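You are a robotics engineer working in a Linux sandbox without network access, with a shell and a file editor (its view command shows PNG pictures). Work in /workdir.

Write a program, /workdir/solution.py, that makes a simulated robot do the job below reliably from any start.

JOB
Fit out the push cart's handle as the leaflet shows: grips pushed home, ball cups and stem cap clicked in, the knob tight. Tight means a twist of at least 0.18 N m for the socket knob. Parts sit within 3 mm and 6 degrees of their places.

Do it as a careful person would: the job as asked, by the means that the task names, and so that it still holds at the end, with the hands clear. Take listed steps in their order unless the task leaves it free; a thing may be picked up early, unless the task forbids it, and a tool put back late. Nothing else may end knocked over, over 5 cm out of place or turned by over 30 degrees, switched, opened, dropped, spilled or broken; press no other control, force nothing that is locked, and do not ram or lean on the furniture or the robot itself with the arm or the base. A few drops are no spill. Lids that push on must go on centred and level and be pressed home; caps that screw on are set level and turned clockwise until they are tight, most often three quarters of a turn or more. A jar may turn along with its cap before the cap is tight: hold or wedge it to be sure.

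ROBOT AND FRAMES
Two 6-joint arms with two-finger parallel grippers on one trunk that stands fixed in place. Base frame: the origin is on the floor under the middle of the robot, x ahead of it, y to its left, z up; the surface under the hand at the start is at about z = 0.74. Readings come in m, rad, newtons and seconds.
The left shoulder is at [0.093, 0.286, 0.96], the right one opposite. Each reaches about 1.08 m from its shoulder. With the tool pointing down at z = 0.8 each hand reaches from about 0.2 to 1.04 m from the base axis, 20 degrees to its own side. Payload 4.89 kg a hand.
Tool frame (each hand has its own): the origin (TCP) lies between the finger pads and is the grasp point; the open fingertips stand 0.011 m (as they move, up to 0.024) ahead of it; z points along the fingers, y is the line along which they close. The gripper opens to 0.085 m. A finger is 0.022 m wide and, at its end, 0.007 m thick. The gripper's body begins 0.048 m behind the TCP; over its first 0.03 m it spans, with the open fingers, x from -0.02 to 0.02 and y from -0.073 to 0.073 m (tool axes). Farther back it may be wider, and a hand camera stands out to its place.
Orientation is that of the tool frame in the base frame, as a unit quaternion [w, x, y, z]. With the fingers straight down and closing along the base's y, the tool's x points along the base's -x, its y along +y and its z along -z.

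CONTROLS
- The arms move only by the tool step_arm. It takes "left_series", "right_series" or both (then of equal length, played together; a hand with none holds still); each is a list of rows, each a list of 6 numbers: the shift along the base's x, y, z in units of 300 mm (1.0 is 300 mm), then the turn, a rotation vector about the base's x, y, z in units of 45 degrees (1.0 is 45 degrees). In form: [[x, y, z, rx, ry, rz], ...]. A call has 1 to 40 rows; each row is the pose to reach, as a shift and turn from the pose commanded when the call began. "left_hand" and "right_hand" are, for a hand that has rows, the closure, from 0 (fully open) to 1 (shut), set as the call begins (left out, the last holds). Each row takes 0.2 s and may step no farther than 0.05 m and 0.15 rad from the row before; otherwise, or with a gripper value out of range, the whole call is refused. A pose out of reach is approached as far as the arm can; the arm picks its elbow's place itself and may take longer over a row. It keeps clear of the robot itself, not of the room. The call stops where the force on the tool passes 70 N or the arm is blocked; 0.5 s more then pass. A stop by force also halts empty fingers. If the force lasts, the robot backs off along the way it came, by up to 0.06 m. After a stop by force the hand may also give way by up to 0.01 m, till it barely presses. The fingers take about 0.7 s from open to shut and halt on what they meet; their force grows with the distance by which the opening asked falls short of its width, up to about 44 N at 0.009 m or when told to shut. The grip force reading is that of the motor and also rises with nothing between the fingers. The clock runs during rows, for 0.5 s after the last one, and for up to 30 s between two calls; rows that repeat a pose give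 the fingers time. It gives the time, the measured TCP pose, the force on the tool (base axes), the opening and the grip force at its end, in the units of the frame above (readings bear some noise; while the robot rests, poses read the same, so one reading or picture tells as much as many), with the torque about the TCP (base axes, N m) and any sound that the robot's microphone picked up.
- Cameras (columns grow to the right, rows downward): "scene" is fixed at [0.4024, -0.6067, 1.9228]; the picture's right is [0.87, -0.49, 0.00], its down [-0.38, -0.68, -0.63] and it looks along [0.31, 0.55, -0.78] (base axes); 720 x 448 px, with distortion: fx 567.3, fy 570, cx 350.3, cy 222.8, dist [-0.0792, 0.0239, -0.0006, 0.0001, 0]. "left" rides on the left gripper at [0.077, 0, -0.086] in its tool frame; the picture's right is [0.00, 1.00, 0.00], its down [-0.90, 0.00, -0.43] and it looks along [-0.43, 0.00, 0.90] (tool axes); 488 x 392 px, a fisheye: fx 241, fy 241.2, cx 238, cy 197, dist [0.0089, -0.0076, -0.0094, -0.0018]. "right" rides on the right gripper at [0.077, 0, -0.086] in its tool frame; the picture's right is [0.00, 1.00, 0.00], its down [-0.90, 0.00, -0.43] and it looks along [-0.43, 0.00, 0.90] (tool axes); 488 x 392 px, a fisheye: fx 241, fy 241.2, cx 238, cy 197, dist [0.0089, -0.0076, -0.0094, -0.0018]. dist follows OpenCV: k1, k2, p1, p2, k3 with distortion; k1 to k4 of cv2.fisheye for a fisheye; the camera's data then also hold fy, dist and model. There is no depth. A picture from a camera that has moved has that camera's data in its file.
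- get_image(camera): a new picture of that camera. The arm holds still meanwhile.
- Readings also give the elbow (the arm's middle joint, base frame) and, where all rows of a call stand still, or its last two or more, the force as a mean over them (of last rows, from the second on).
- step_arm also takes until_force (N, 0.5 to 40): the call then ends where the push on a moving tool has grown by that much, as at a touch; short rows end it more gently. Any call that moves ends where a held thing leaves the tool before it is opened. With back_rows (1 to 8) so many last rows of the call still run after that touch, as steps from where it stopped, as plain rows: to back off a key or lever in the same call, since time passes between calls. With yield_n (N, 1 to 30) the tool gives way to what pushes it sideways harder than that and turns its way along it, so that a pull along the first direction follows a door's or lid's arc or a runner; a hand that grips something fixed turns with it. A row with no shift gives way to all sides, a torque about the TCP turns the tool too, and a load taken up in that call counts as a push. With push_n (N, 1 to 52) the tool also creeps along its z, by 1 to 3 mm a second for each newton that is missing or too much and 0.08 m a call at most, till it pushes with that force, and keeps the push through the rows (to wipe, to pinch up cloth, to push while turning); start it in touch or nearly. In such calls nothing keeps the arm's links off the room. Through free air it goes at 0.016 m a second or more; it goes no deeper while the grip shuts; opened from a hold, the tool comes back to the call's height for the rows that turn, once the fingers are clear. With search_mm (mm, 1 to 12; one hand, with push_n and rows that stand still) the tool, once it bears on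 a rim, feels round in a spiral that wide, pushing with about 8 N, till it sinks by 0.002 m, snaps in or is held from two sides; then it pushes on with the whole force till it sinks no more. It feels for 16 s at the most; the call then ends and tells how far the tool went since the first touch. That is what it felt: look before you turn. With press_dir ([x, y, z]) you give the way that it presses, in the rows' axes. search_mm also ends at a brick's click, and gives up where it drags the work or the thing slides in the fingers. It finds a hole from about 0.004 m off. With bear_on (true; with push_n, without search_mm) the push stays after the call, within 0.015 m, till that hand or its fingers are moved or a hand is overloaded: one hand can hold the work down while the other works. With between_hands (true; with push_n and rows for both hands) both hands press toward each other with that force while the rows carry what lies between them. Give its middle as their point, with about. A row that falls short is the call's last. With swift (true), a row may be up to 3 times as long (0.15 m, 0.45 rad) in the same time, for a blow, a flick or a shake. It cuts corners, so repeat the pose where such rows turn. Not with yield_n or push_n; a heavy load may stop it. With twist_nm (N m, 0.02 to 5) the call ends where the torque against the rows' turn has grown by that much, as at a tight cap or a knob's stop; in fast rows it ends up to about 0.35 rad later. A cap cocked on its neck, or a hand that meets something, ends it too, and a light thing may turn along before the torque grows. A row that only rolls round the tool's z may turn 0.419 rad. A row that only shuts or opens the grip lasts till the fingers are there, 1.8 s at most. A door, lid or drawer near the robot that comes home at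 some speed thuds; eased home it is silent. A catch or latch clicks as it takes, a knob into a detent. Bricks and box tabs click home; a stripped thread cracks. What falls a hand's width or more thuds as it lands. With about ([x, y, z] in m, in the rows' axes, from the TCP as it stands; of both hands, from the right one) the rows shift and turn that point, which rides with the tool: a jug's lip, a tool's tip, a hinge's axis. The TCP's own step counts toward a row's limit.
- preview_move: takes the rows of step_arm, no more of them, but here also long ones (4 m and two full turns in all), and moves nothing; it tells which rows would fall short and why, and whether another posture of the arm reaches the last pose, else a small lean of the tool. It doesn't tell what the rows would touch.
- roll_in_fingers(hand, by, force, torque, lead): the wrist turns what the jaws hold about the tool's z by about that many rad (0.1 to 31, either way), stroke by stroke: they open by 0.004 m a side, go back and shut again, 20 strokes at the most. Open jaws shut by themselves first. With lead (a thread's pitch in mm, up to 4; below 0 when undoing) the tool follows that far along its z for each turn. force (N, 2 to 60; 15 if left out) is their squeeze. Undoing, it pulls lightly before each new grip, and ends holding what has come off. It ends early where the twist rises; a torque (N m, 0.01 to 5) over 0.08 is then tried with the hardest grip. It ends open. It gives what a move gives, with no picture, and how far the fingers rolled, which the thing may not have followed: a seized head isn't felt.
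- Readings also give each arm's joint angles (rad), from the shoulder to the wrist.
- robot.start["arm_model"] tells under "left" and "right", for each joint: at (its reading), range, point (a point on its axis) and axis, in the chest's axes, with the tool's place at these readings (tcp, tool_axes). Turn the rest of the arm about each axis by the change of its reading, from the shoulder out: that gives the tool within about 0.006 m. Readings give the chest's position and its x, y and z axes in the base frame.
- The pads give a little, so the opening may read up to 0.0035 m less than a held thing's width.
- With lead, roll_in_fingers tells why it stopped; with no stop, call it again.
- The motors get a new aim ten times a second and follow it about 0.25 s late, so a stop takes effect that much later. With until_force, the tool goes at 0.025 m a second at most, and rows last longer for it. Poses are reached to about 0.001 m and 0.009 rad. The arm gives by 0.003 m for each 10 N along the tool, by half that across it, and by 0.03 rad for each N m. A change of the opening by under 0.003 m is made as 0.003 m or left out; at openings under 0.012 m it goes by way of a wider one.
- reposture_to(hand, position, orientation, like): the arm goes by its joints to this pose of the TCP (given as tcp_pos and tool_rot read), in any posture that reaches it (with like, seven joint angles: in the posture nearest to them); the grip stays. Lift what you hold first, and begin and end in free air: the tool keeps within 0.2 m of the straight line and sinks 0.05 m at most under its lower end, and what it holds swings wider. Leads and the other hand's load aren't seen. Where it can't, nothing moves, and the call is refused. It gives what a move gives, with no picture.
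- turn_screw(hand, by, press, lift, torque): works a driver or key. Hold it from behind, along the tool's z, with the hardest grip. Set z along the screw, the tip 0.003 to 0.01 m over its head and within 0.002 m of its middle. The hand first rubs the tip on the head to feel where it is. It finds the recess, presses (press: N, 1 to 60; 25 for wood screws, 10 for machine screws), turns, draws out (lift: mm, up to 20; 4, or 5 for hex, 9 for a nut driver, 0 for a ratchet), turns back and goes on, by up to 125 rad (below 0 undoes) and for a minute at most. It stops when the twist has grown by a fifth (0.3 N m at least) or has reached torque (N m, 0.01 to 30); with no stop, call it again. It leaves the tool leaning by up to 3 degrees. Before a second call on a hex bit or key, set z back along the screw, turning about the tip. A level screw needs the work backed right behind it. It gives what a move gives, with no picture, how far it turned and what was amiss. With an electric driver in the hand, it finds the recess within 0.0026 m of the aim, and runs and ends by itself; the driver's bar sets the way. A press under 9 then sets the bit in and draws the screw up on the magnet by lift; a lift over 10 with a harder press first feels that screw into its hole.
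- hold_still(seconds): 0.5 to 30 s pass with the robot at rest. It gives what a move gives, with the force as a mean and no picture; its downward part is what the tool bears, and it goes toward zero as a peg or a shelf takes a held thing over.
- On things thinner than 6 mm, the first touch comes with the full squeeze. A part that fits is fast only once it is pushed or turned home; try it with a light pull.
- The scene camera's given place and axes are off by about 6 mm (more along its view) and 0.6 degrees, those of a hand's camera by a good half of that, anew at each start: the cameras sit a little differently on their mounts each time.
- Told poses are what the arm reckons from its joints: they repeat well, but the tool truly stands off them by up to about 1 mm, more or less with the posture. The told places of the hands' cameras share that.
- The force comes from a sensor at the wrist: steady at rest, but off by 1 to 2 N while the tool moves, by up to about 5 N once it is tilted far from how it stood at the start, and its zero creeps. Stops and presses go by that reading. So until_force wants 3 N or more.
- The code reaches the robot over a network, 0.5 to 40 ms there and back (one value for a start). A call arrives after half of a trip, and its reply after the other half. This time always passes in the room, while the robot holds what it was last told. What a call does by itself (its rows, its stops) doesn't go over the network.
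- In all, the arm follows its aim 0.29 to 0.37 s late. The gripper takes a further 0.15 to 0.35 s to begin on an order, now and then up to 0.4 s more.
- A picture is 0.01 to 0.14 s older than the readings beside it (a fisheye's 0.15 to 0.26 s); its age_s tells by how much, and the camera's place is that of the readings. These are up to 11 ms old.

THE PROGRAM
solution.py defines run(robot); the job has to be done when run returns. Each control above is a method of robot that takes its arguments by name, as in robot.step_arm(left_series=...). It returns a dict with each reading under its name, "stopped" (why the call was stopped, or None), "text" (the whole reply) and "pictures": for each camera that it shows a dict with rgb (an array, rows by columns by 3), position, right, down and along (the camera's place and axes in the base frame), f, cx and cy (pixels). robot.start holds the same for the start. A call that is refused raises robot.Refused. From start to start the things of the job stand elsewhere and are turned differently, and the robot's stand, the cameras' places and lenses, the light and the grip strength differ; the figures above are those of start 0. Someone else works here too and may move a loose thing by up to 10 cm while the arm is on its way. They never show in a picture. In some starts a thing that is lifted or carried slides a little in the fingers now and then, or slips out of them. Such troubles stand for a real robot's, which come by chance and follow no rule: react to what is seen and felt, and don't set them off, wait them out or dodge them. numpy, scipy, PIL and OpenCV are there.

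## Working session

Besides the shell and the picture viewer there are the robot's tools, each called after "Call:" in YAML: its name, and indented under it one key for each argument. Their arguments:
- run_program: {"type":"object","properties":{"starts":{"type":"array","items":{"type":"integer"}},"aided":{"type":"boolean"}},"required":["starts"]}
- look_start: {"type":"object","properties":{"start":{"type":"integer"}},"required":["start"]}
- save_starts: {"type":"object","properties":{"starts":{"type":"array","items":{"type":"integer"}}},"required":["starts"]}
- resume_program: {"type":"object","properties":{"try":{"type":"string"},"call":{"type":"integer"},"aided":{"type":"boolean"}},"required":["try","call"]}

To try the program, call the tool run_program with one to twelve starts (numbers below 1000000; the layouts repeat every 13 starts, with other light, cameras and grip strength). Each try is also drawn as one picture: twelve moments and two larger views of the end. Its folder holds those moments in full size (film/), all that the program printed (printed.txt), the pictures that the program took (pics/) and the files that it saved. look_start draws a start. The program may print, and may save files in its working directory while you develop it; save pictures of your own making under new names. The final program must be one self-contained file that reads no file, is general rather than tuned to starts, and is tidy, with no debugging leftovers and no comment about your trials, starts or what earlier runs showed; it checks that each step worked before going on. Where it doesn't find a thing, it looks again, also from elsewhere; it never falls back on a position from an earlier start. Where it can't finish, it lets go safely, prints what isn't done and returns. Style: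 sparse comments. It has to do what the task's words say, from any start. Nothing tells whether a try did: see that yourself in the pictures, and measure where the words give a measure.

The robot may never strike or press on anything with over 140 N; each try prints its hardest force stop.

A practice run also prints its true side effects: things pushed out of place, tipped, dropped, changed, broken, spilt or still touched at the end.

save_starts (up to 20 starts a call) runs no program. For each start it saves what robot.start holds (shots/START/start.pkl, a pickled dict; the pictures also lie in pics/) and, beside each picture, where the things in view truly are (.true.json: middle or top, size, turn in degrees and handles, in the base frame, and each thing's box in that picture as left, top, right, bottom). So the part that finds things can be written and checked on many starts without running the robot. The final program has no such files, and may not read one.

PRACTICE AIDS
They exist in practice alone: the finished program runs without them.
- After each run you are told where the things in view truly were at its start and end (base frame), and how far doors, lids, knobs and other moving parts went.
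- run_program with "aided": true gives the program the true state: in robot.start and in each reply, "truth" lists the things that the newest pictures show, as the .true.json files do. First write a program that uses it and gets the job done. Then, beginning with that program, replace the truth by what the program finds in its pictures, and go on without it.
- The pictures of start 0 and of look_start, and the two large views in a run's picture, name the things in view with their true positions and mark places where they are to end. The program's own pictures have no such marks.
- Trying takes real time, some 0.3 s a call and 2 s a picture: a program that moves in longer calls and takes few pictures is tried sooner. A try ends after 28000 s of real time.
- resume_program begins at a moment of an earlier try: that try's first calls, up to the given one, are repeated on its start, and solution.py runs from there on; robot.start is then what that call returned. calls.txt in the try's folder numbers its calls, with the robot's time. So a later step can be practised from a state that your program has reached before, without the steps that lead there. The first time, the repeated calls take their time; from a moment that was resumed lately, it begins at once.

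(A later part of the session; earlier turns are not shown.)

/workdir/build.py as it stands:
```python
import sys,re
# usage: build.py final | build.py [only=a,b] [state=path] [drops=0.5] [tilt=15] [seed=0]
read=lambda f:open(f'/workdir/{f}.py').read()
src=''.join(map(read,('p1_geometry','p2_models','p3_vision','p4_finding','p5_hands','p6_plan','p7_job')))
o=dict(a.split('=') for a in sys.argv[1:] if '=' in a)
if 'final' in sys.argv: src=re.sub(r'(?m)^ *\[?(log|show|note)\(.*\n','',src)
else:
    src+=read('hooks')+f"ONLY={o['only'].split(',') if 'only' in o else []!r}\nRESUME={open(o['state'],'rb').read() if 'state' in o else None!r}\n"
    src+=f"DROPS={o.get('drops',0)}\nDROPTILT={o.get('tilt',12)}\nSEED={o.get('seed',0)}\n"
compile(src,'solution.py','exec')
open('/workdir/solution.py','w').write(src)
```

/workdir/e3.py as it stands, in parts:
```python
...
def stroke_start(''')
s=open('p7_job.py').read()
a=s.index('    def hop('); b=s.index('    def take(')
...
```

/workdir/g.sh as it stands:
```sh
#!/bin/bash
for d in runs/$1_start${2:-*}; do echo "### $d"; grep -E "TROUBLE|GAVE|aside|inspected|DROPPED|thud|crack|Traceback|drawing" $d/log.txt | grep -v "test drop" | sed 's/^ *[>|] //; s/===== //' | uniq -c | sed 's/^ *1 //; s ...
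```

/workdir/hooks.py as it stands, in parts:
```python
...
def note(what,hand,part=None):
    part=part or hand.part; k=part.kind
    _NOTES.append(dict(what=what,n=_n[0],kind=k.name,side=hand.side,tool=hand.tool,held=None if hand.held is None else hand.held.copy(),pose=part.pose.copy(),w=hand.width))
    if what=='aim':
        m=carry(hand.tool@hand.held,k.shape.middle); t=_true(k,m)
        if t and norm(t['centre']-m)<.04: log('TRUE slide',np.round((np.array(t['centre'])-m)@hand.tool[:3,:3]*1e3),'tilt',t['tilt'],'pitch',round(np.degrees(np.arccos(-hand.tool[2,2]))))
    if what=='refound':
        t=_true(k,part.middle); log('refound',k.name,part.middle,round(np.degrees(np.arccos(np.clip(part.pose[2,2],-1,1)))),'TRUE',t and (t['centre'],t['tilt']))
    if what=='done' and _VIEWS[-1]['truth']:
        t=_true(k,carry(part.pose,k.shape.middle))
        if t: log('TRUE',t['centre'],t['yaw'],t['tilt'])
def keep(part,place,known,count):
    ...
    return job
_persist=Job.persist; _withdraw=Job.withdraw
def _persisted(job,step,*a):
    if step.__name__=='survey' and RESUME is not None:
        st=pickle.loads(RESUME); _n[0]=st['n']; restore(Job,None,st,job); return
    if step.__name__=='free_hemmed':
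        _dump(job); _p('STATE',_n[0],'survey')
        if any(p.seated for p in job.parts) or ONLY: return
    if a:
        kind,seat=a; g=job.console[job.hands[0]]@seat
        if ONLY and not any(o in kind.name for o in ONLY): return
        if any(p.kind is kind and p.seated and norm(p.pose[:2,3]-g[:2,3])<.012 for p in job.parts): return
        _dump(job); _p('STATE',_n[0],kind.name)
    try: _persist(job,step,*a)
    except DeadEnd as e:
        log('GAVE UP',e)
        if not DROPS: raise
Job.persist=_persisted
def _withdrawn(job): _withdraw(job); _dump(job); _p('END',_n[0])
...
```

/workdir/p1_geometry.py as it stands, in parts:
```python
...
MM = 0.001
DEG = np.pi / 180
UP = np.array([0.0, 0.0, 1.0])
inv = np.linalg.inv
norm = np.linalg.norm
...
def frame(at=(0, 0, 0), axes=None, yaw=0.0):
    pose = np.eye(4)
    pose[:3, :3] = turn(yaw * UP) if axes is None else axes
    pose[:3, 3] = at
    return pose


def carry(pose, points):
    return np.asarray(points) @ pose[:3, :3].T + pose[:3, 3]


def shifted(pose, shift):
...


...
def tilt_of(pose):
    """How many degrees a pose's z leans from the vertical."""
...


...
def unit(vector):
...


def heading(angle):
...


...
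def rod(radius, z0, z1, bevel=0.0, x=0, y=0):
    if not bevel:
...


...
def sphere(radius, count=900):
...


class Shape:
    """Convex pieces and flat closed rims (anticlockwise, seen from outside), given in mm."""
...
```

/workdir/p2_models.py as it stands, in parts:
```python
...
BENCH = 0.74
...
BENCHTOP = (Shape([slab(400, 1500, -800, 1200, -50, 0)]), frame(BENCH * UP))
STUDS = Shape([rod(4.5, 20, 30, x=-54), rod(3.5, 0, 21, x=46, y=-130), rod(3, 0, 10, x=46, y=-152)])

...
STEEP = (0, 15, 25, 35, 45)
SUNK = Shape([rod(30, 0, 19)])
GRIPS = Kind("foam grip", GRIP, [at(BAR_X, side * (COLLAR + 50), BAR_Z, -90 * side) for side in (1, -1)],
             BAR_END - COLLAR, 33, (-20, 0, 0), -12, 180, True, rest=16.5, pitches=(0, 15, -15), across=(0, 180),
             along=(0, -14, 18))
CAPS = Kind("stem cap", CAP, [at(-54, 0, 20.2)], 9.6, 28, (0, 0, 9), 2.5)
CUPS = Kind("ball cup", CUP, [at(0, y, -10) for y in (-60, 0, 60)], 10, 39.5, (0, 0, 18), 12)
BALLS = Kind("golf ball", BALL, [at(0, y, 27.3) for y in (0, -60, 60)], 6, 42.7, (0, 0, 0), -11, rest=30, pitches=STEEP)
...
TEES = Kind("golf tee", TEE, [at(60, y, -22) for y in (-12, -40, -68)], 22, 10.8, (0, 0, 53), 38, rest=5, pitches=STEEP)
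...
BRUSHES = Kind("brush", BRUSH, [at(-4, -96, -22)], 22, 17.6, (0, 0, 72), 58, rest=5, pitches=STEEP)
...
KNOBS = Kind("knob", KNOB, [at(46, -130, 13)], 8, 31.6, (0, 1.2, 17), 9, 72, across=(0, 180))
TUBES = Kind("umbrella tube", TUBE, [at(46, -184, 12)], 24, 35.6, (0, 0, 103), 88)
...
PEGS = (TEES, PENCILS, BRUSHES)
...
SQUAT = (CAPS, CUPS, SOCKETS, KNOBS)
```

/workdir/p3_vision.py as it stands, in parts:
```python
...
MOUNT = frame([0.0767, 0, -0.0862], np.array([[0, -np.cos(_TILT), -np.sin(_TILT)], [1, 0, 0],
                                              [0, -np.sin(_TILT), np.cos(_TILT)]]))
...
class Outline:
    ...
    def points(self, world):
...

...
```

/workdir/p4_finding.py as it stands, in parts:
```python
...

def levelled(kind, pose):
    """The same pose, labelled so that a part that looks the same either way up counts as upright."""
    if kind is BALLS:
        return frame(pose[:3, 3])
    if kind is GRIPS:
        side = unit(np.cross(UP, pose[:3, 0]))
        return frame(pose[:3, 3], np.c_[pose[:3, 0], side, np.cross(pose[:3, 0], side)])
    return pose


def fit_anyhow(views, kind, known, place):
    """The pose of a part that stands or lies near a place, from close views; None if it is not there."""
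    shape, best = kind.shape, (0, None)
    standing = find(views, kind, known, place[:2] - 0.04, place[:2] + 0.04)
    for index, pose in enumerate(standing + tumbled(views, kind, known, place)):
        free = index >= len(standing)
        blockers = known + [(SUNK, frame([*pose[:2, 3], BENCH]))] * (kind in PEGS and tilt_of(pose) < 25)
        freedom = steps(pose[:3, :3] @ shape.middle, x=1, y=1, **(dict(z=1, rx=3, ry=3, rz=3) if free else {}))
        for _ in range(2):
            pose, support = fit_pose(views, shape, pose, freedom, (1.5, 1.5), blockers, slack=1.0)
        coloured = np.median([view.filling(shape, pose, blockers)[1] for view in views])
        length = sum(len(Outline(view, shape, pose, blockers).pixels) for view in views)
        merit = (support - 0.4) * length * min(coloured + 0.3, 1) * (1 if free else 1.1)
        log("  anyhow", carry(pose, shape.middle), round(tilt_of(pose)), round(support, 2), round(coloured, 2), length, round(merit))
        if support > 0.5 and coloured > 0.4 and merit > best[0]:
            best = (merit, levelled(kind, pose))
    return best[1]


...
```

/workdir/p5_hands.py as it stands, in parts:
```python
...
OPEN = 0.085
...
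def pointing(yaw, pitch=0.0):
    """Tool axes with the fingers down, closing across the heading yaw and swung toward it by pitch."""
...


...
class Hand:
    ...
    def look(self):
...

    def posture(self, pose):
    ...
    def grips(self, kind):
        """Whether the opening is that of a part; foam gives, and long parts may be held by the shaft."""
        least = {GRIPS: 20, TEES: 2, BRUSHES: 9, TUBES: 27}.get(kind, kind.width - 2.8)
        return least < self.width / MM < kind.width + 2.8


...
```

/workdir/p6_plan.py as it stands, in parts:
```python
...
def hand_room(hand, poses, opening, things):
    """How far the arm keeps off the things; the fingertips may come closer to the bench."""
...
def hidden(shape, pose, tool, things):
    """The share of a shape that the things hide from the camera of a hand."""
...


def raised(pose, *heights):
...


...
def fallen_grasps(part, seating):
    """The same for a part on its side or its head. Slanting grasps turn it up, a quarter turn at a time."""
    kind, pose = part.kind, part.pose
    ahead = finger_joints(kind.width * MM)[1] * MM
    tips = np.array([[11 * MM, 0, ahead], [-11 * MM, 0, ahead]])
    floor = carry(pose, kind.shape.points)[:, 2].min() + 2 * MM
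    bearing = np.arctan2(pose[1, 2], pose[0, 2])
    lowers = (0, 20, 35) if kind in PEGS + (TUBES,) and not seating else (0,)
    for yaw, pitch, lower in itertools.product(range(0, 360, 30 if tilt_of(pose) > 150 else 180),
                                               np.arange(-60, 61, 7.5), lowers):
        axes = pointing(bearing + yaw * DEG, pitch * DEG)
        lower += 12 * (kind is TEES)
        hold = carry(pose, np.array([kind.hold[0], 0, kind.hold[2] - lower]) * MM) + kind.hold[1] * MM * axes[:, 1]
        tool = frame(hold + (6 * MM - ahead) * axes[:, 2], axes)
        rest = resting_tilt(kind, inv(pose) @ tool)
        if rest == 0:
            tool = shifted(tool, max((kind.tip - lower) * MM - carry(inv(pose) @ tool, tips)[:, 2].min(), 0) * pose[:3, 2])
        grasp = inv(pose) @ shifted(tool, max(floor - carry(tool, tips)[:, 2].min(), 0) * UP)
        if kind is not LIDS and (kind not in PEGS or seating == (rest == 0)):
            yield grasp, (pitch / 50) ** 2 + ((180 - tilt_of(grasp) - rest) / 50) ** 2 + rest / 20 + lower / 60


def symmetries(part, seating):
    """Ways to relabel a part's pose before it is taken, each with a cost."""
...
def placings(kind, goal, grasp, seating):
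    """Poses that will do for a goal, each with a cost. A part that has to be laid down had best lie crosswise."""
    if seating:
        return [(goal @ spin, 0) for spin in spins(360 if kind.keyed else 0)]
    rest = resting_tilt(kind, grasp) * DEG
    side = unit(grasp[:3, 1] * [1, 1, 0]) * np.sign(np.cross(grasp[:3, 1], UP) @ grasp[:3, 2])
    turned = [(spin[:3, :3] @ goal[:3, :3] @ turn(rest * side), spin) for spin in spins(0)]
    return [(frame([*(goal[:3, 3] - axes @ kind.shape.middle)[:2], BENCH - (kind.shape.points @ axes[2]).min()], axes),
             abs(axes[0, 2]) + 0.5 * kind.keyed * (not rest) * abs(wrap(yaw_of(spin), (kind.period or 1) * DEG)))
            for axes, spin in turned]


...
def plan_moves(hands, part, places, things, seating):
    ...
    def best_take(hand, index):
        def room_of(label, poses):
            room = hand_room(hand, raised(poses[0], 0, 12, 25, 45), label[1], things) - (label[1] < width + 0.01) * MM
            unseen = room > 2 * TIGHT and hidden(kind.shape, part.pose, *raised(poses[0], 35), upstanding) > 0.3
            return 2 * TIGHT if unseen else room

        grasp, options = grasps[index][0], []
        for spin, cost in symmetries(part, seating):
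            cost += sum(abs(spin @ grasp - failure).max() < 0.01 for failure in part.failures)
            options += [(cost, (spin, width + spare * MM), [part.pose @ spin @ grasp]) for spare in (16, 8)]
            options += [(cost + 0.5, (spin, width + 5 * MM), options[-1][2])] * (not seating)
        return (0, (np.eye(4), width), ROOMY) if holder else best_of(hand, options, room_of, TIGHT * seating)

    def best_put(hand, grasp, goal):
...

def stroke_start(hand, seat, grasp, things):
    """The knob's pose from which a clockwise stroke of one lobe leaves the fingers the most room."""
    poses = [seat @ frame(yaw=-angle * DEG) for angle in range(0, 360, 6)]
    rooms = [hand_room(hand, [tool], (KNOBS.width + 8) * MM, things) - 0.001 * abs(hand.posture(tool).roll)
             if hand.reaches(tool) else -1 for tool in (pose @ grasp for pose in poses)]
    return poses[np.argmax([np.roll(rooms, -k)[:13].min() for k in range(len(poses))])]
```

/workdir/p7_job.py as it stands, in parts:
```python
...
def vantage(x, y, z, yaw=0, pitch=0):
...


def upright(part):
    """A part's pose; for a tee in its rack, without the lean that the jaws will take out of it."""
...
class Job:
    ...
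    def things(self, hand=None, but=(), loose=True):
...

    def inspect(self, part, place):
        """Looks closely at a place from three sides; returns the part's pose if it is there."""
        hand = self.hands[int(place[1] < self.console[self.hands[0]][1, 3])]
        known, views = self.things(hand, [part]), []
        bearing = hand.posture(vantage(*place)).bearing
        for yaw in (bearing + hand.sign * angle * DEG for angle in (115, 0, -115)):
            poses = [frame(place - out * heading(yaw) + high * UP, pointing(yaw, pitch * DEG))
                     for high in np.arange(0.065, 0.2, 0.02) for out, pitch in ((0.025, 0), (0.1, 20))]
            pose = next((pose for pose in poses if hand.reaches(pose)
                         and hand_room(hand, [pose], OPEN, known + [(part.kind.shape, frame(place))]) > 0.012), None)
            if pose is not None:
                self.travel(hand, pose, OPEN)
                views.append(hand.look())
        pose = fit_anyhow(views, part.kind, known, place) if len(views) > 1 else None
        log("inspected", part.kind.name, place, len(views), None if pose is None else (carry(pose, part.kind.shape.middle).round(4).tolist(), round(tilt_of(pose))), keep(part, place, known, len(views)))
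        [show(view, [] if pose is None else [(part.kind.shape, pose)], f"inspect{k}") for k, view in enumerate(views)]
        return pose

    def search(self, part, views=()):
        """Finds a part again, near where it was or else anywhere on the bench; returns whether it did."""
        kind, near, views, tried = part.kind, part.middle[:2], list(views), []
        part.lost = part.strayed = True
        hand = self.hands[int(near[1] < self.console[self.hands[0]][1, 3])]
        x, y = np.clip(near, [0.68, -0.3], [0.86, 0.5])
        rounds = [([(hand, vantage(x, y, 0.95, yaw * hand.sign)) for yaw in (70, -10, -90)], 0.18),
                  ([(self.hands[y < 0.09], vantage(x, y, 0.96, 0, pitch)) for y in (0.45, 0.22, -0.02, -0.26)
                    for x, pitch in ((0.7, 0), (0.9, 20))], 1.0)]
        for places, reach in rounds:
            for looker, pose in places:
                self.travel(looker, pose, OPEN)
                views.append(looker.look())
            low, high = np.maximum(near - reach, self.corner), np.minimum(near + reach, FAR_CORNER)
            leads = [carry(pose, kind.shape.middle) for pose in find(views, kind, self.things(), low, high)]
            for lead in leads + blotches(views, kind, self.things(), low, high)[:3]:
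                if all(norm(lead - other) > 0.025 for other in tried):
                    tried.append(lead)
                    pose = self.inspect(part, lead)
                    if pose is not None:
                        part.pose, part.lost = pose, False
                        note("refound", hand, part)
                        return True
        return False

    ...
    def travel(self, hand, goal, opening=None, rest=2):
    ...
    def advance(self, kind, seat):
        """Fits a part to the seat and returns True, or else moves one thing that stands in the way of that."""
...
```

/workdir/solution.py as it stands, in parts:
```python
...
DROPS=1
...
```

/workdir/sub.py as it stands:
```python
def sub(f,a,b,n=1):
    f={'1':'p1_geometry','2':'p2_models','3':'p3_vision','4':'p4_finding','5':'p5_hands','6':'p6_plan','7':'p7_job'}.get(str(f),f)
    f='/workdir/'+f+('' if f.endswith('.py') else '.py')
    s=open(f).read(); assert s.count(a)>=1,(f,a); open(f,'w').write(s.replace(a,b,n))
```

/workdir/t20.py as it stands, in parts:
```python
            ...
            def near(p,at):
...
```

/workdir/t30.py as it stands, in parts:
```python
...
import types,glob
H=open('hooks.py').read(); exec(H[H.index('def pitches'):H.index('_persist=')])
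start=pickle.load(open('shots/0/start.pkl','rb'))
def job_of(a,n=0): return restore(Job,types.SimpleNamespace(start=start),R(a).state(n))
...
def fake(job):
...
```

```bash
cd /workdir && grep -n -m1 -B14 "fell short" runs/014_start1/log.txt | cut -c1-260; grep -n -m1 -B10 "fell short" runs/014_start6/log.txt | cut -c1-260;  grep -n -m1 -B22 "cup has moved" runs/014_start3/log.txt | cut -c1-160
```

```text
429-   > sighted ball cup [ 0.27  0.19 -0.03  0.    0.    0.  ] 0.94
430-256 l 1  t 504.5 [0.8423, 0.4296, 0.7988] F [-0.4, 0.4, -0.3] M [-0.01, -0.05, -0.01] w 0.056 0.0
431-257 l 3 {until_force: 6} t 506.0 [0.8425, 0.4309, 0.7746] F [-0.3, 0.1, -0.4] M [0.01, -0.02, 0.01] w 0.056 0.0
432-258 l 1 {left_hand: 1.0} t 508.0 [0.8425, 0.4307, 0.7748] F [0.0, 0.4, -0.4] M [-0.04, 0.0, 0.01] w 0.0396 29.6
433-   > grasp miss [-0.14 -0.21  0.06  0.54  1.74  2.19] 0.0396
434-259 l 2  t 509.0 [0.8423, 0.431, 0.7869] F [-0.3, 0.4, -1.3] M [-0.04, -0.03, -0.02] w 0.0396 30.2
435-260 l 22  t 514.2 [0.8368, 0.1534, 0.8355] F [0.1, 0.4, -1.2] M [-0.04, 0.03, 0.01] w 0.0392 29.9
436-261 l 5 {left_hand: 0.35} t 515.8 [0.8098, 0.0901, 0.8542] F [0.2, 0.5, -0.5] M [-0.03, 0.04, 0.01] w 0.0556 0.0
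437-   > DROPPED ball cup [0.8103, 0.0905, 0.8306] 22 28
438-262 l 2  t 516.8 [0.8094, 0.0902, 0.9139] F [-0.3, 0.3, -1.0] M [-0.03, -0.03, 0.01] w 0.0556 0.1
439-   > TROUBLE test drop
440-263 l 10  t 519.5 [0.6191, 0.4598, 1.0003] F [-0.5, 0.9, -0.5] M [-0.08, -0.07, 0.01] w 0.0556 0.1
441-264 r 14 {right_hand: 0.0} t 522.8 [0.8038, 0.0758, 0.9518] F [-1.2, 0.2, 0.4] M [-0.04, -0.18, -0.01] w 0.0852 0.0
442-   | right hand out of reach, approached as far as the arm can: row 12 (row 12: joint 3 at its end (1 is at the shoulder); short by 0.017 m and 0.035 rad)
443:   > TROUBLE the right arm did not arrive: it fell short
247-151 l 5 {left_hand: 0.35} t 328.6 [0.8235, 0.0566, 0.835] F [-0.2, 1.2, 0.4] M [-0.16, -0.02, 0.0] w 0.0557 0.1
248-   > DROPPED ball cup [0.8227, 0.0562, 0.8116] 29 46
249-152 l 2  t 329.7 [0.8239, 0.0567, 0.8955] F [-1.2, 0.0, -0.2] M [0.0, -0.17, 0.0] w 0.0557 0.1
250-   > TROUBLE test drop
251-153 l 11  t 332.7 [0.6203, 0.4602, 0.9994] F [-0.2, 0.7, -0.3] M [-0.09, -0.05, 0.0] w 0.0557 0.1
252-154 r 13 {right_hand: 0.0} t 335.8 [0.8203, 0.0526, 0.9497] F [0.1, 0.0, 0.4] M [-0.05, 0.0, 0.0] w 0.0852 0.1
253-   | right hand out of reach, approached as far as the arm can: row 11 (row 11: joint 3 at its end (1 is at the shoulder); short by 0.005 m and 0.017 rad)
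254-155 look right
255-156 r 13 {right_hand: 0.0} t 338.2 [0.8194, 0.0544, 0.9496] F [0.0, -0.4, 0.3] M [0.04, -0.01, 0.01] w 0.0852 0.1
256-   | right hand out of reach, approached as far as the arm can: row 8 (row 8: joint 3 at its end (1 is at the shoulder); short by 0.003 m and 0.07 rad)
257:   > TROUBLE the right arm did not arrive: it fell short
489-293 l 10  t 615.5 [0.8094, 0.0899, 0.8359] F [0.1, -0.3, -0.5] M [0.07, 0.03, 0.01] w 0.0397 27.1
490-294 look left
491-   > held [-0.51 -0.1  -0.08  0.39  0.09 -0.  ] 0.9
492-   > console [ 0.64 -0.1   0.18  0.    0.    0.  ] 0.88
493-295 l 2  t 616.8 [0.8088, 0.0904, 0.8267] F [0.4, -0.2, -0.1] M [0.03, 0.08, -0.01] w 0.0397 27.3
494-296 l 4 {until_force: 4} t 618.2 [0.8088, 0.0902, 0.8164] F [0.6, -0.2, 1.4] M [-0.02, 0.06, -0.01] w 0.0397 26.8
495-   | stopped in row 4 (left hand): touch
496-   > first touch True 2.12 [ 0.11 -0.12 -2.12  2.91  5.59  0.67]
497-297 l 10 {until_force: 28} t 620.3 [0.8091, 0.09, 0.8135] F [0.1, -0.5, 2.6] M [0.04, -0.04, 0.04] w 0.0397 26.3
498-   | heard: snap
499-   | stopped in row 8 (left hand): touch
500-   > pressed -0.78 1
501-298 l 1 {left_hand: 0.46} t 621.6 [0.8091, 0.09, 0.8135] F [0.2, -0.1, -0.3] M [0.0, 0.04, -0.01] w 0.0456 0.0
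502-299 l 6  t 623.4 [0.8091, 0.0898, 0.8583] F [0.0, -0.1, -0.6] M [0.0, 0.01, 0.01] w 0.0456 0.1
503-300 look left
504-   > seated [ 0.02  0.06  0.02  1.48  3.98 -0.  ] 1.0 0.94
505-   > TRUE [0.809, 0.03, 0.791] -178.0 0
506-STATE 300 ball cup
507-   > ===== ball cup left 15.0 1.28 [0, 0]
508-301 l 10 {left_hand: 0.35} t 626.9 [0.894, 0.3207, 0.8046] F [0.3, -0.6, 0.2] M [0.1, 0.04, -0.01] w 0.0557 0.0
509-302 look left
510-   > sighted ball cup [ 0.68  5.52 -0.02  0.    0.    0.  ] 0.95
511:   > TROUBLE the ball cup has moved
```

```bash
cd /workdir && cat > e4.py <<'EOF'
from sub import sub
sub(4,'* (kind in PEGS and tilt_of(pose) < 25)','* bool(kind in PEGS and tilt_of(pose) < 25)')
sub(4,'''def levelled(kind, pose):
    """The same pose, labelled so that a part that looks the same either way up counts as upright."""
''','''def levelled(kind, pose):
    """The pose, set onto the bench if it is all but there; a part that looks the same either way up counts as upright."""
    gap = carry(pose, kind.shape.points)[:, 2].min() - BENCH
    pose = shifted(pose, -gap * UP) if gap < 2.5 * MM else pose
''')
sub(6,'''def stroke_start(''','''def viewpoints(hands, kind, place, things, height):
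    """Up to three hands and poses from which a place is seen well, and from different sides."""
    body, options = frame(place - kind.shape.middle), []
    for hand, yaw, (out, pitch) in itertools.product(hands, range(0, 360, 30), ((-0.04, 0), (0.025, 0), (0.1, 20))):
        poses = (frame(place - out * heading(yaw * DEG) + high * UP, pointing(yaw * DEG, pitch * DEG))
                 for high in height + np.arange(0, 0.13, 0.025))
        pose = next((pose for pose in poses if all(map(hand.reaches, raised(pose, 0, 30)))
                     and hand_room(hand, raised(pose, 0, 30), OPEN, things + [(kind.shape, body)]) > 0.012), None)
        if pose is not None:
            ray = (pose @ MOUNT)[:3, 3] - place
            cost = 3 * norm(ray) + hidden(SPECK, frame(place), pose, things) + 0.4 * hands.index(hand)
            options.append((cost, hand, pose, unit(ray)))
    chosen = []
    for _ in options[:3]:
        chosen.append(min(options, key=lambda option: option[0] - 1.5 * min(
            [0.7] + [norm(option[3] - other[3]) for other in chosen])))
    return sorted(((hand, pose) for _, hand, pose, _ in chosen), key=lambda pair: (pair[0].side, pair[0].posture(pair[1]).roll))


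def stroke_start(''')
sub(2,'SUNK = Shape([rod(30, 0, 19)])\n','')
sub(2,'STUDS = Shape(','SUNK = Shape([rod(30, 0, 19)])\nSPECK = Shape([sphere(10, 60)])\nSTUDS = Shape(')
s=open('p7_job.py').read()
a=s.index('    def inspect('); b=s.index('        log("inspected"')
sub(7,s[a:b],'''    def look_from(self, hand, pose):
        self.travel(hand, pose, OPEN)
        return hand.look()

    def look_around(self, part, place, height):
        hands = sorted(self.hands, key=lambda hand: abs(hand.base[1] - place[1]))
        return [self.look_from(*point) for point in viewpoints(hands, part.kind, place, self.things(but=[part]), height)]

    def inspect(self, part, place):
        """Looks closely at a place from three sides; returns the part's pose if it is there."""
        known, views = self.things(but=[part]), self.look_around(part, place, 0.065)
        pose = fit_anyhow(views, part.kind, known, place) if len(views) > 1 else None
''')
s=open('p7_job.py').read()
a=s.index('        hand = self.hands[int(near[1]'); b=s.index('            low, high = np.maximum(near')
sub(7,s[a:b],'''        for reach in (0.18, 1.0):
            if reach < 1:
                views += self.look_around(part, np.r_[np.clip(near, self.corner, [0.92, 0.56]), BENCH + 0.02], 0.16)
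            else:
                views += [self.look_from(self.hands[y < 0.09], vantage(x, y, 0.96, 0, pitch))
                          for y in (0.45, 0.22, -0.02, -0.26) for x, pitch in ((0.7, 0), (0.9, 20))]
''')
sub(7,'note("refound", hand, part)','note("refound", self.hands[0], part)')
# end-on grasps
sub(6,'''    for yaw, pitch, lower in itertools.product(range(0, 360, 30 if''','''    if kind in (CAPS, CUPS, KNOBS) and abs(tilt_of(pose) - 90) < 20:
        for yaw in (90, 270):
            yield inv(pose) @ frame(part.middle + (ahead - 3 * MM) * UP, pointing(bearing + yaw * DEG)), 6
    for yaw, pitch, lower in itertools.product(range(0, 360, 30 if''')
sub(6,'''    side = unit(grasp[:3, 1] * [1, 1, 0]) * np.sign(np.cross(grasp[:3, 1], UP) @ grasp[:3, 2])
''','''    side = unit(np.cross(UP, grasp[:3, 2]) + [1e-6, 0, 0])
''')
sub(6,'''        grasp, options = grasps[index][0], []
        for spin, cost in symmetries(part, seating):
            cost += sum(abs(spin @ grasp - failure).max() < 0.01 for failure in part.failures)
            options += [(cost, (spin, width + spare * MM), [part.pose @ spin @ grasp]) for spare in (16, 8)]
            options += [(cost + 0.5, (spin, width + 5 * MM), options[-1][2])] * (not seating)
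''','''        grasp, options = grasps[index][0], []
        span = np.ptp(kind.shape.points[:, 2]) if abs(grasp[2, 1]) > 0.9 else width
        for spin, cost in symmetries(part, seating):
            cost += sum(abs(spin @ grasp - failure).max() < 0.01 for failure in part.failures)
            options += [(cost, (spin, span + spare * MM), [part.pose @ spin @ grasp]) for spare in (16, 8)]
            options += [(cost + 0.5, (spin, span + 5 * MM), options[-1][2])] * (not seating)
''')
sub(5,'''        """Whether the opening is that of a part; foam gives, and long parts may be held by the shaft."""
        least = {GRIPS: 20, TEES: 2, BRUSHES: 9, TUBES: 27}.get(kind, kind.width - 2.8)''','''        """Whether the opening is that of a part; foam gives, and a fallen part may be held where it is slimmer."""
        least = {GRIPS: 20, TEES: 2, BRUSHES: 9, TUBES: 27, CAPS: 11, CUPS: 19, KNOBS: 19}.get(kind, kind.width - 2.8)''')
s=open('hooks.py').read()
s=s.replace("        if not DROPS: raise\n","        _gave.append(str(e))\n        if not DROPS or _gave.count(str(e))>2: raise\n").replace("_persist=Job.persist;","_persist=Job.persist; _gave=[];")
open('hooks.py','w').write(s)
EOF
python3 e4.py && cat > t44.py <<'EOF'
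__name__='x'
exec(open('t30.py').read())
def log(*a): print('   >',*a,flush=True)
job=job_of('014_3',400)
for place,kind in (([.957,.257,.761],BALLS),([.923,-.138,.772],TEES),([.81,.09,.81],CUPS),([1.02,.11,.8],BALLS),([.62,.1,.75],CAPS)):
  for h in (.065,.16):
    place=np.array(place); t=time.time(); hands=sorted(job.hands,key=lambda h:abs(h.base[1]-place[1]))
    part=min(job.parts,key=lambda p:norm(p.middle-place))
    V=viewpoints(hands,kind,place,job.things(but=[part]),h); print(place,round(time.time()-t,1),[(a.side[0],(((p@MOUNT)[:3,3]-place)*1e3).round().tolist()) for a,p in V])
job=fake(job_of('014_6',140)); part=[p for p in job.parts if p.kind is CAPS][0]; print(part.middle,part.pose[:3,2])
for _ in range(5):
    if job.advance(CAPS,CAPS.seats[0]): break
EOF
python3 t44.py
```

```text
[0.957 0.257 0.761] 0.3 [('l', [18.0, 32.0, 151.0]), ('l', [0.0, 202.0, 120.0]), ('l', [-102.0, 0.0, 151.0])]
[0.957 0.257 0.761] 0.1 [('l', [-101.0, 175.0, 215.0]), ('l', [-202.0, 0.0, 215.0]), ('l', [32.0, -18.0, 246.0])]
[ 0.923 -0.138  0.772] 0.1 [('r', [18.0, 32.0, 151.0]), ('r', [-202.0, 0.0, 120.0]), ('r', [-51.0, -88.0, 151.0])]
[ 0.923 -0.138  0.772] 0.1 [('r', [32.0, 18.0, 246.0]), ('r', [-202.0, 0.0, 215.0]), ('r', [-101.0, -175.0, 215.0])]
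[0.81 0.09 0.81] 0.2 [('l', [18.0, 32.0, 151.0]), ('l', [-88.0, -51.0, 151.0]), ('l', [51.0, -88.0, 151.0])]
[0.81 0.09 0.81] 0.1 [('l', [101.0, 175.0, 215.0]), ('l', [-101.0, 175.0, 215.0]), ('l', [-37.0, 0.0, 246.0])]
[1.02 0.11 0.8 ] 0.1 [('l', [-101.0, 175.0, 120.0]), ('l', [-202.0, 0.0, 120.0]), ('l', [-175.0, -101.0, 120.0])]
[1.02 0.11 0.8 ] 0.0 [('l', [-175.0, 101.0, 215.0]), ('l', [-202.0, 0.0, 215.0])]
[0.62 0.1  0.75] 0.2 [('l', [18.0, 32.0, 151.0]), ('l', [-88.0, -51.0, 151.0]), ('l', [51.0, -88.0, 151.0])]
[0.62 0.1  0.75] 0.2 [('l', [175.0, 101.0, 215.0]), ('l', [-37.0, 0.0, 246.0]), ('l', [0.0, -202.0, 215.0])]
[0.7063 0.2396 0.7472] [0. 0. 1.]
   > ===== stem cap left 9.5 1.21 [0, 0]
```

```bash
cd /workdir && cat > t44.py <<'EOF'
__name__='x'
exec(open('t30.py').read())
def log(*a): print('   >',*a,flush=True)
job=fake(job_of('014_6',146)); part=[p for p in job.parts if p.kind is CAPS][0]; print(part.middle,part.pose[:3,2])
for _ in range(5):
    if job.advance(CAPS,CAPS.seats[0]): break
EOF
grep STATE runs/014_start6/log.txt | head -6; python3 t44.py; python3 build.py drops=1 only=ball,tee,pencil,brush
```

```text
STATE 23 survey
STATE 23 foam grip
STATE 63 foam grip
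STATE 118 stem cap
STATE 143 ball cup
STATE 172 ball cup
[0.7742 0.1618 0.8016] [ 0.9999 -0.0071  0.0082]Traceback (most recent call last):
  File "/workdir/t44.py", line 6, in <module>
    if job.advance(CAPS,CAPS.seats[0]): break
       ~~~~~~~~~~~^^^^^^^^^^^^^^^^^^^^
  File "p7_job", line 448, in advance
x.DeadEnd: there is no way to get at the stem cap
```

```bash
cd /workdir && python3 - <<'EOF'
from sub import sub
sub(6,'lowers = (0, 20, 35) if kind in PEGS + (TUBES,) and not seating else (0,)','lowers = (0,) if seating else (0, -8, 8) if kind in SQUAT else (0, 20, 35)')
sub(6,'+ lower / 60','+ abs(lower) / (8 if kind in SQUAT else 60)')
EOF
python3 t44.py; python3 build.py drops=1 only=ball,tee,pencil,brush; sed -i 's/ONLY and not any(o in kind.name for o in ONLY)/ONLY and not any(kind.name.endswith(o) for o in ONLY)/' hooks.py;  python3 build.py drops=1 only=tee,pencil,brush,holder,socket,knob,tube
```

```text
[0.7742 0.1618 0.8016] [ 0.9999 -0.0071  0.0082]
   > ===== aside stem cap left 4.8 [0.6851 0.1878 0.7537] [15, 16] 90
   > ===== aside stem cap right 4.5 [0.6837 0.1807 0.74  ] [-30, 60] 0
   > ===== stem cap left 15.0 1.22 [0, 0]
```

Call:
run_program:
  starts: [3,5,7]
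  aided: true

```text
start 3: the program ran to its end; ended at 954 s after 445 calls; force stops 0; side effects: none; picture: runs/015_start3/film.png
truly, at the start (base frame, m): foam grip middle [0.669, 0.115, 0.756], turned -87.0 degrees; foam grip middle [0.646, -0.015, 0.756], turned -102.0 degrees; golf ball middle [0.99, 0.457, 0.77], turned -63.0 degrees; golf ball middle [1.016, 0.405, 0.77], turned -63.0 degrees; golf ball middle [1.043, 0.354, 0.77], turned -63.0 degrees; golf tee middle [0.919, -0.135, 0.772], turned -96.0 degrees; golf tee middle [0.916, -0.17, 0.772], turned -96.0 degrees; golf tee middle [0.912, -0.206, 0.772], turned -96.0 degrees; score pencil middle [0.907, -0.241, 0.789], turned -96.0 degrees; club brush middle [0.922, -0.092, 0.793], turned -96.0 degrees; console lid middle [0.778, 0.43, 0.752], turned -89.0 degrees; drink holder middle [0.671, 0.421, 0.768], turned -105.0 degrees; umbrella socket middle [0.75, -0.198, 0.758], turned -109.0 degrees; umbrella tube middle [0.637, -0.245, 0.795], turned -93.0 degrees; stem cap middle [0.667, 0.202, 0.747], turned -99.0 degrees; ball cup middle [0.854, 0.522, 0.751], turned -105.0 degrees
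truly, at the end (base frame, m): foam grip middle [0.669, 0.115, 0.756], turned -87.0 degrees; foam grip middle [0.646, -0.015, 0.756], turned -102.0 degrees; golf ball middle [0.99, 0.457, 0.77], turned -63.0 degrees; golf ball middle [1.016, 0.405, 0.77], turned -63.0 degrees; golf ball middle [1.043, 0.354, 0.77], turned -63.0 degrees; golf tee middle [0.869, 0.077, 0.795], turned 40.0 degrees; golf tee middle [0.919, 0.085, 0.749], turned 123.0 degrees; score pencil middle [0.869, -0.006, 0.812], turned -56.0 degrees; club brush middle [0.923, -0.092, 0.793], turned -95.0 degrees; console lid middle [0.778, 0.43, 0.752], turned -89.0 degrees; drink holder middle [0.855, 0.251, 0.77], turned -90.0 degrees; umbrella socket middle [0.8, -0.118, 0.769], turned -81.0 degrees; umbrella tube middle [0.73, -0.219, 0.795], turned -92.0 degrees; stem cap middle [0.667, 0.202, 0.747], turned -99.0 degrees; ball cup middle [0.854, 0.522, 0.751], turned -105.0 degrees; ball cup middle [0.855, 0.459, 0.751], turned -98.0 degrees
The handle is fitted out.

start 5: the program ran to its end; ended at 934 s after 453 calls; force stops 0; side effects: none; picture: runs/015_start5/film.png
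truly, at the start (base frame, m): foam grip middle [0.79, 0.268, 0.756], turned -81.0 degrees; foam grip middle [0.663, 0.036, 0.756], turned -119.0 degrees; golf ball middle [0.915, 0.417, 0.77], turned -90.0 degrees; golf ball middle [0.915, 0.359, 0.77], turned -90.0 degrees; golf ball middle [0.915, 0.301, 0.77], turned -90.0 degrees; golf tee middle [0.988, -0.104, 0.772], turned -118.0 degrees; golf tee middle [0.971, -0.136, 0.772], turned -118.0 degrees; golf tee middle [0.954, -0.167, 0.772], turned -118.0 degrees; score pencil middle [0.936, -0.198, 0.789], turned -118.0 degrees; club brush middle [1.007, -0.066, 0.793], turned -118.0 degrees; console lid middle [0.773, 0.442, 0.752], turned -99.0 degrees; drink holder middle [0.677, 0.441, 0.768], turned -104.0 degrees; umbrella socket middle [0.848, -0.191, 0.758], turned -73.0 degrees; umbrella tube middle [0.7, -0.279, 0.795], turned -84.0 degrees; stem cap middle [0.705, 0.303, 0.747], turned -123.0 degrees; ball cup middle [0.87, 0.492, 0.751], turned -61.0 degrees
truly, at the end (base frame, m): foam grip middle [0.79, 0.268, 0.756], turned -81.0 degrees; foam grip middle [0.663, 0.036, 0.756], turned -119.0 degrees; golf ball middle [0.915, 0.417, 0.77], turned -90.0 degrees; golf ball middle [0.915, 0.359, 0.77], turned -90.0 degrees; golf ball middle [0.915, 0.301, 0.77], turned -90.0 degrees; golf tee middle [0.899, -0.067, 0.743], turned -112.0 degrees; golf tee middle [0.869, 0.077, 0.795], turned -34.0 degrees; golf tee middle [0.869, 0.05, 0.795], turned -131.0 degrees; score pencil middle [0.915, -0.054, 0.743], turned 72.0 degrees; club brush middle [0.914, -0.065, 0.752], turned 141.0 degrees; console lid middle [0.8, 0.437, 0.752], turned -79.0 degrees; drink holder middle [0.855, 0.251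, 0.771], turned -90.0 degrees; umbrella socket middle [0.856, -0.071, 0.808], turned -87.0 degrees; umbrella tube middle [0.712, -0.137, 0.757], turned -70.0 degrees; stem cap middle [0.705, 0.303, 0.747], turned -123.0 degrees; ball cup middle [0.87, 0.492, 0.751], turned -61.0 degrees
The handle is fitted out.

start 7: the program ran to its end; ended at 265 s after 121 calls; force stops 0; side effects: none; picture: runs/015_start7/film.png
truly, at the start (base frame, m): foam grip middle [0.64, 0.141, 0.756], turned -83.0 degrees; foam grip middle [0.695, -0.06, 0.756], turned -81.0 degrees; golf ball middle [0.932, 0.476, 0.77], turned -98.0 degrees; golf ball middle [0.923, 0.419, 0.77], turned -98.0 degrees; golf ball middle [0.914, 0.362, 0.77], turned -98.0 degrees; golf tee middle [0.932, -0.126, 0.772], turned -92.0 degrees; golf tee middle [0.931, -0.162, 0.772], turned -92.0 degrees; golf tee middle [0.929, -0.198, 0.772], turned -92.0 degrees; score pencil middle [0.927, -0.233, 0.789], turned -92.0 degrees; club brush middle [0.932, -0.084, 0.793], turned -92.0 degrees; console lid middle [0.76, 0.489, 0.752], turned -84.0 degrees; drink holder middle [0.765, 0.34, 0.768], turned -84.0 degrees; umbrella socket middle [0.852, -0.15, 0.758], turned -93.0 degrees; umbrella tube middle [0.756, -0.159, 0.795], turned -87.0 degrees; stem cap middle [0.657, 0.267, 0.747], turned -75.0 degrees; ball cup middle [0.835, 0.502, 0.751], turned -98.0 degrees
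truly, at the end (base frame, m): foam grip middle [0.64, 0.141, 0.756], turned -83.0 degrees; foam grip middle [0.695, -0.06, 0.756], turned -81.0 degrees; golf ball middle [0.932, 0.476, 0.77], turned -98.0 degrees; golf ball middle [0.923, 0.419, 0.77], turned -98.0 degrees; golf ball middle [0.914, 0.362, 0.77], turned -98.0 degrees; golf tee middle [0.923, 0.053, 0.743], turned -157.0 degrees; golf tee middle [0.877, -0.13, 0.743], turned 27.0 degrees; score pencil middle [0.927, -0.233, 0.789], turned -92.0 degrees; club brush middle [0.932, -0.084, 0.793], turned -92.0 degrees; console lid middle [0.76, 0.489, 0.752], turned -84.0 degrees; drink holder middle [0.765, 0.34, 0.768], turned -84.0 degrees; umbrella socket middle [0.852, -0.15, 0.758], turned -93.0 degrees; umbrella tube middle [0.756, -0.159, 0.795], turned -87.0 degrees; stem cap middle [0.657, 0.267, 0.747], turned -75.0 degrees; ball cup middle [0.835, 0.502, 0.751], turned -98.0 degrees; ball cup middle [0.838, 0.432, 0.751], turned -75.0 degrees
Stopped: there is no way to get at the golf tee. Not fitted: golf tee, pencil, brush, drink holder, umbrella socket, knob, umbrella tube.
```

```bash
cd /workdir; W=140 N=45 ./g.sh 015 | sed "s/inspected /I /; s/('TRUE', //; s/golf //"
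```

```text
### runs/015_start3
DROPPED tee [0.87, -0.0566, 0.8494] 2 21
I tee [0.84, -0.1136, 0.749] 3 ([0.8427, -0.1019, 0.7438], 85) ([0.844, -0.102, 0.743], 86))
DROPPED tee [0.8763, -0.1518, 0.7994] 3 26
I tee [0.8673, -0.1818, 0.746] 3 ([0.8596, -0.1629, 0.7439], 87) ([0.86, -0.163, 0.743], 86))
aside tee right 7.8 [0.8143, -0.2673, 0.7454] [0, 3] 90
I tee [0.8206, -0.221, 0.746] 3 ([0.8172, -0.242, 0.7441], 87) ([0.818, -0.243, 0.743], 86))
DROPPED tee [0.8687, 0.0506, 0.8293] 20 25
I tee [0.9077, 0.0746, 0.752] 3 ([0.9191, 0.0857, 0.7494], 71) ([0.919, 0.085, 0.749], 72))
2 GAVE UP there is no way to get at the tee
DROPPED pencil [0.86, -0.0389, 0.8669] 12 21
I pencil [0.863, -0.0749, 0.794] 3 ([0.8635, -0.0573, 0.7958], 90) ([0.864, -0.044, 0.793], 90))
heard: thud
TROUBLE the part left the fingers
I pencil [0.9644, 0.0147, 0.743] 3 ([0.9505, 0.0009, 0.7433], 90) ([0.948, -0.002, 0.743], 90))
aside pencil right 2.1 [0.8234, -0.2977, 0.7432] [-22, -23] 90
I pencil [0.8196, -0.263, 0.746] 3 ([0.8191, -0.2526, 0.7432], 90) ([0.82, -0.253, 0.743], 90))
I brush [1.0111, -0.1442, 0.8] 3 ([1.0457, -0.1387, 0.7818], 113) ([0.919, -0.089, 0.793], 6))
TROUBLE the brush has moved
GAVE UP there is no way to get at the brush
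DROPPED drink holder [0.8561, 0.2522, 0.8032] 20 25
I drink holder [0.854, 0.2682, 0.7681] 3 ([0.8539, 0.2687, 0.7679], 0) ([0.853, 0.267, 0.768], 0))
DROPPED umbrella socket [0.8537, -0.0696, 0.8414] 13 17
I umbrella socket [0.7925, -0.1209, 0.7575] 3 None ([0.797, -0.117, 0.771], 18))
I umbrella socket [1.0007, -0.0576, 0.779] 3 ([1.0136, -0.0481, 0.7565], 149) ([0.797, -0.117, 0.771], 18))
GAVE UP there is no way to get at the umbrella socket
TROUBLE the knob has moved
TROUBLE the knob was not caught
TROUBLE the knob has moved
I knob [0.6094, -0.2143, 0.7512] 3 None None)
I knob [0.6211, -0.1745, 0.833] 3 None None)
I knob [0.6181, 0.0145, 0.815] 3 None None)
I knob [0.7711, 0.0655, 0.797] 3 ([0.7731, 0.0524, 0.8023], 89) None)
TROUBLE the knob has moved
GAVE UP there is no way to get at the knob
DROPPED umbrella tube [0.7803, -0.1887, 0.8065] 7 25
I umbrella tube [0.6183, -0.071, 0.794] 3 None ([0.73, -0.219, 0.795], 0))
I umbrella tube [0.6513, -0.116, 0.833] 3 None ([0.73, -0.219, 0.795], 0))
I umbrella tube [0.6123, -0.224, 0.782] 3 None ([0.73, -0.219, 0.795], 0))
I umbrella tube [0.627, -0.356, 0.833] 3 None ([0.73, -0.219, 0.795], 0))
I umbrella tube [1.011, 0.043, 0.8] 3 ([1.0034, 0.0073, 0.7904], 71) ([0.73, -0.219, 0.795], 0))
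GAVE UP there is no way to get at the umbrella tube
### runs/015_start5
DROPPED tee [0.8558, -0.0032, 0.8278] 8 21
I tee [0.9188, -0.0722, 0.746] 3 None ([0.899, -0.066, 0.743], 86))
I tee [0.8648, -0.1052, 0.821] 3 None ([0.899, -0.066, 0.743], 86))
DROPPED tee [0.8637, 0.0764, 0.8267] 18 24
I tee [0.8607, 0.1064, 0.791] 3 ([0.8573, 0.0836, 0.7933], 90) ([0.857, 0.083, 0.792], 90))
aside tee left 0.9 [0.9614, 0.153, 0.7454] [-15, -15] 90
I tee [0.9537, 0.2002, 0.743] 3 ([0.9572, 0.1792, 0.7442], 87) ([0.957, 0.178, 0.743], 86))
2 TROUBLE the tee was not caught
TROUBLE the tee has moved
DROPPED tee [0.8538, -0.0388, 0.8477] 9 21
I tee [0.7278, -0.0898, 0.743] 3 ([0.7077, -0.0802, 0.7437], 86) ([0.708, -0.08, 0.743], 86))
aside tee right 12.2 [0.778, -0.2285, 0.7454] [-7, -4] 90
I tee [0.775, -0.278, 0.746] 3 ([0.7761, -0.2552, 0.7443], 88) ([0.777, -0.255, 0.743], 86))
I tee [0.9204, -0.0704, 0.743] 3 ([0.8978, -0.0653, 0.7437], 86) ([0.899, -0.066, 0.743], 86))
GAVE UP there is no way to get at the tee
I pencil [0.9357, -0.2047, 0.789] 3 ([0.9342, -0.2047, 0.79], 7) ([0.935, -0.204, 0.789], 7))
TROUBLE the pencil has moved
DROPPED pencil [0.9044, -0.0474, 0.8447] 9 19
I pencil [0.9314, -0.0564, 0.743] 3 ([0.9128, -0.0504, 0.7435], 90) ([0.916, -0.052, 0.743], 90))
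GAVE UP there is no way to get at the pencil
DROPPED brush [0.8043, -0.0063, 0.8484] 15 19
heard: thud
I brush [0.8403, 0.0087, 0.809] 3 None ([0.914, -0.065, 0.752], 90))
I brush [0.9663, 0.1317, 0.836] 3 ([1.0375, 0.1307, 0.8008], 117) ([0.914, -0.065, 0.752], 90))
GAVE UP there is no way to get at the brush
DROPPED drink holder [0.7953, 0.3623, 0.8129] 9 23
I drink holder [0.7518, 0.3948, 0.7679] 3 None ([0.755, 0.399, 0.774], 11))
I drink holder [0.7323, 0.4073, 0.788] 3 ([0.7501, 0.399, 0.7679], 0) ([0.755, 0.399, 0.774], 11))
TROUBLE the part left the fingers
I umbrella socket [0.8504, -0.1893, 0.7574] 3 ([0.8504, -0.1893, 0.7575], 0) ([0.851, -0.19, 0.758], 0))
DROPPED knob [0.8352, -0.0472, 0.8371] 11 20
I knob [1.0032, 0.0608, 0.812] 3 ([1.0378, 0.0695, 0.7922], 56) None)
GAVE UP there is no way to get at the knob
DROPPED umbrella tube [0.8382, -0.1619, 0.8549] 13 23
I umbrella tube [0.8202, -0.1979, 0.839] 3 ([0.8219, -0.1996, 0.7954], 0) ([0.823, -0.2, 0.795], 0))
I umbrella tube [0.854, -0.0936, 0.8562] 3 None ([0.712, -0.137, 0.757], 88))
### runs/015_start7
heard: thud
DROPPED tee [0.8654, 0.0677, 0.827] 15 21
I tee [0.9344, 0.0347, 0.743] 3 ([0.9231, 0.0534, 0.7451], 89) ([0.923, 0.053, 0.743], 86))
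DROPPED tee [0.8534, -0.0282, 0.847] 6 23
I tee [1.0214, -0.0192, 0.746] 3 None ([0.923, 0.053, 0.743], 86))
I tee [0.9344, -0.0882, 0.827] 3 None ([0.893, -0.079, 0.743], 86))
DROPPED tee [0.8622, -0.0587, 0.8465] 12 26
I tee [0.8862, -0.1487, 0.743] 3 ([0.8772, -0.1295, 0.7442], 87) ([0.877, -0.13, 0.743], 86))
3 GAVE UP there is no way to get at the tee
```

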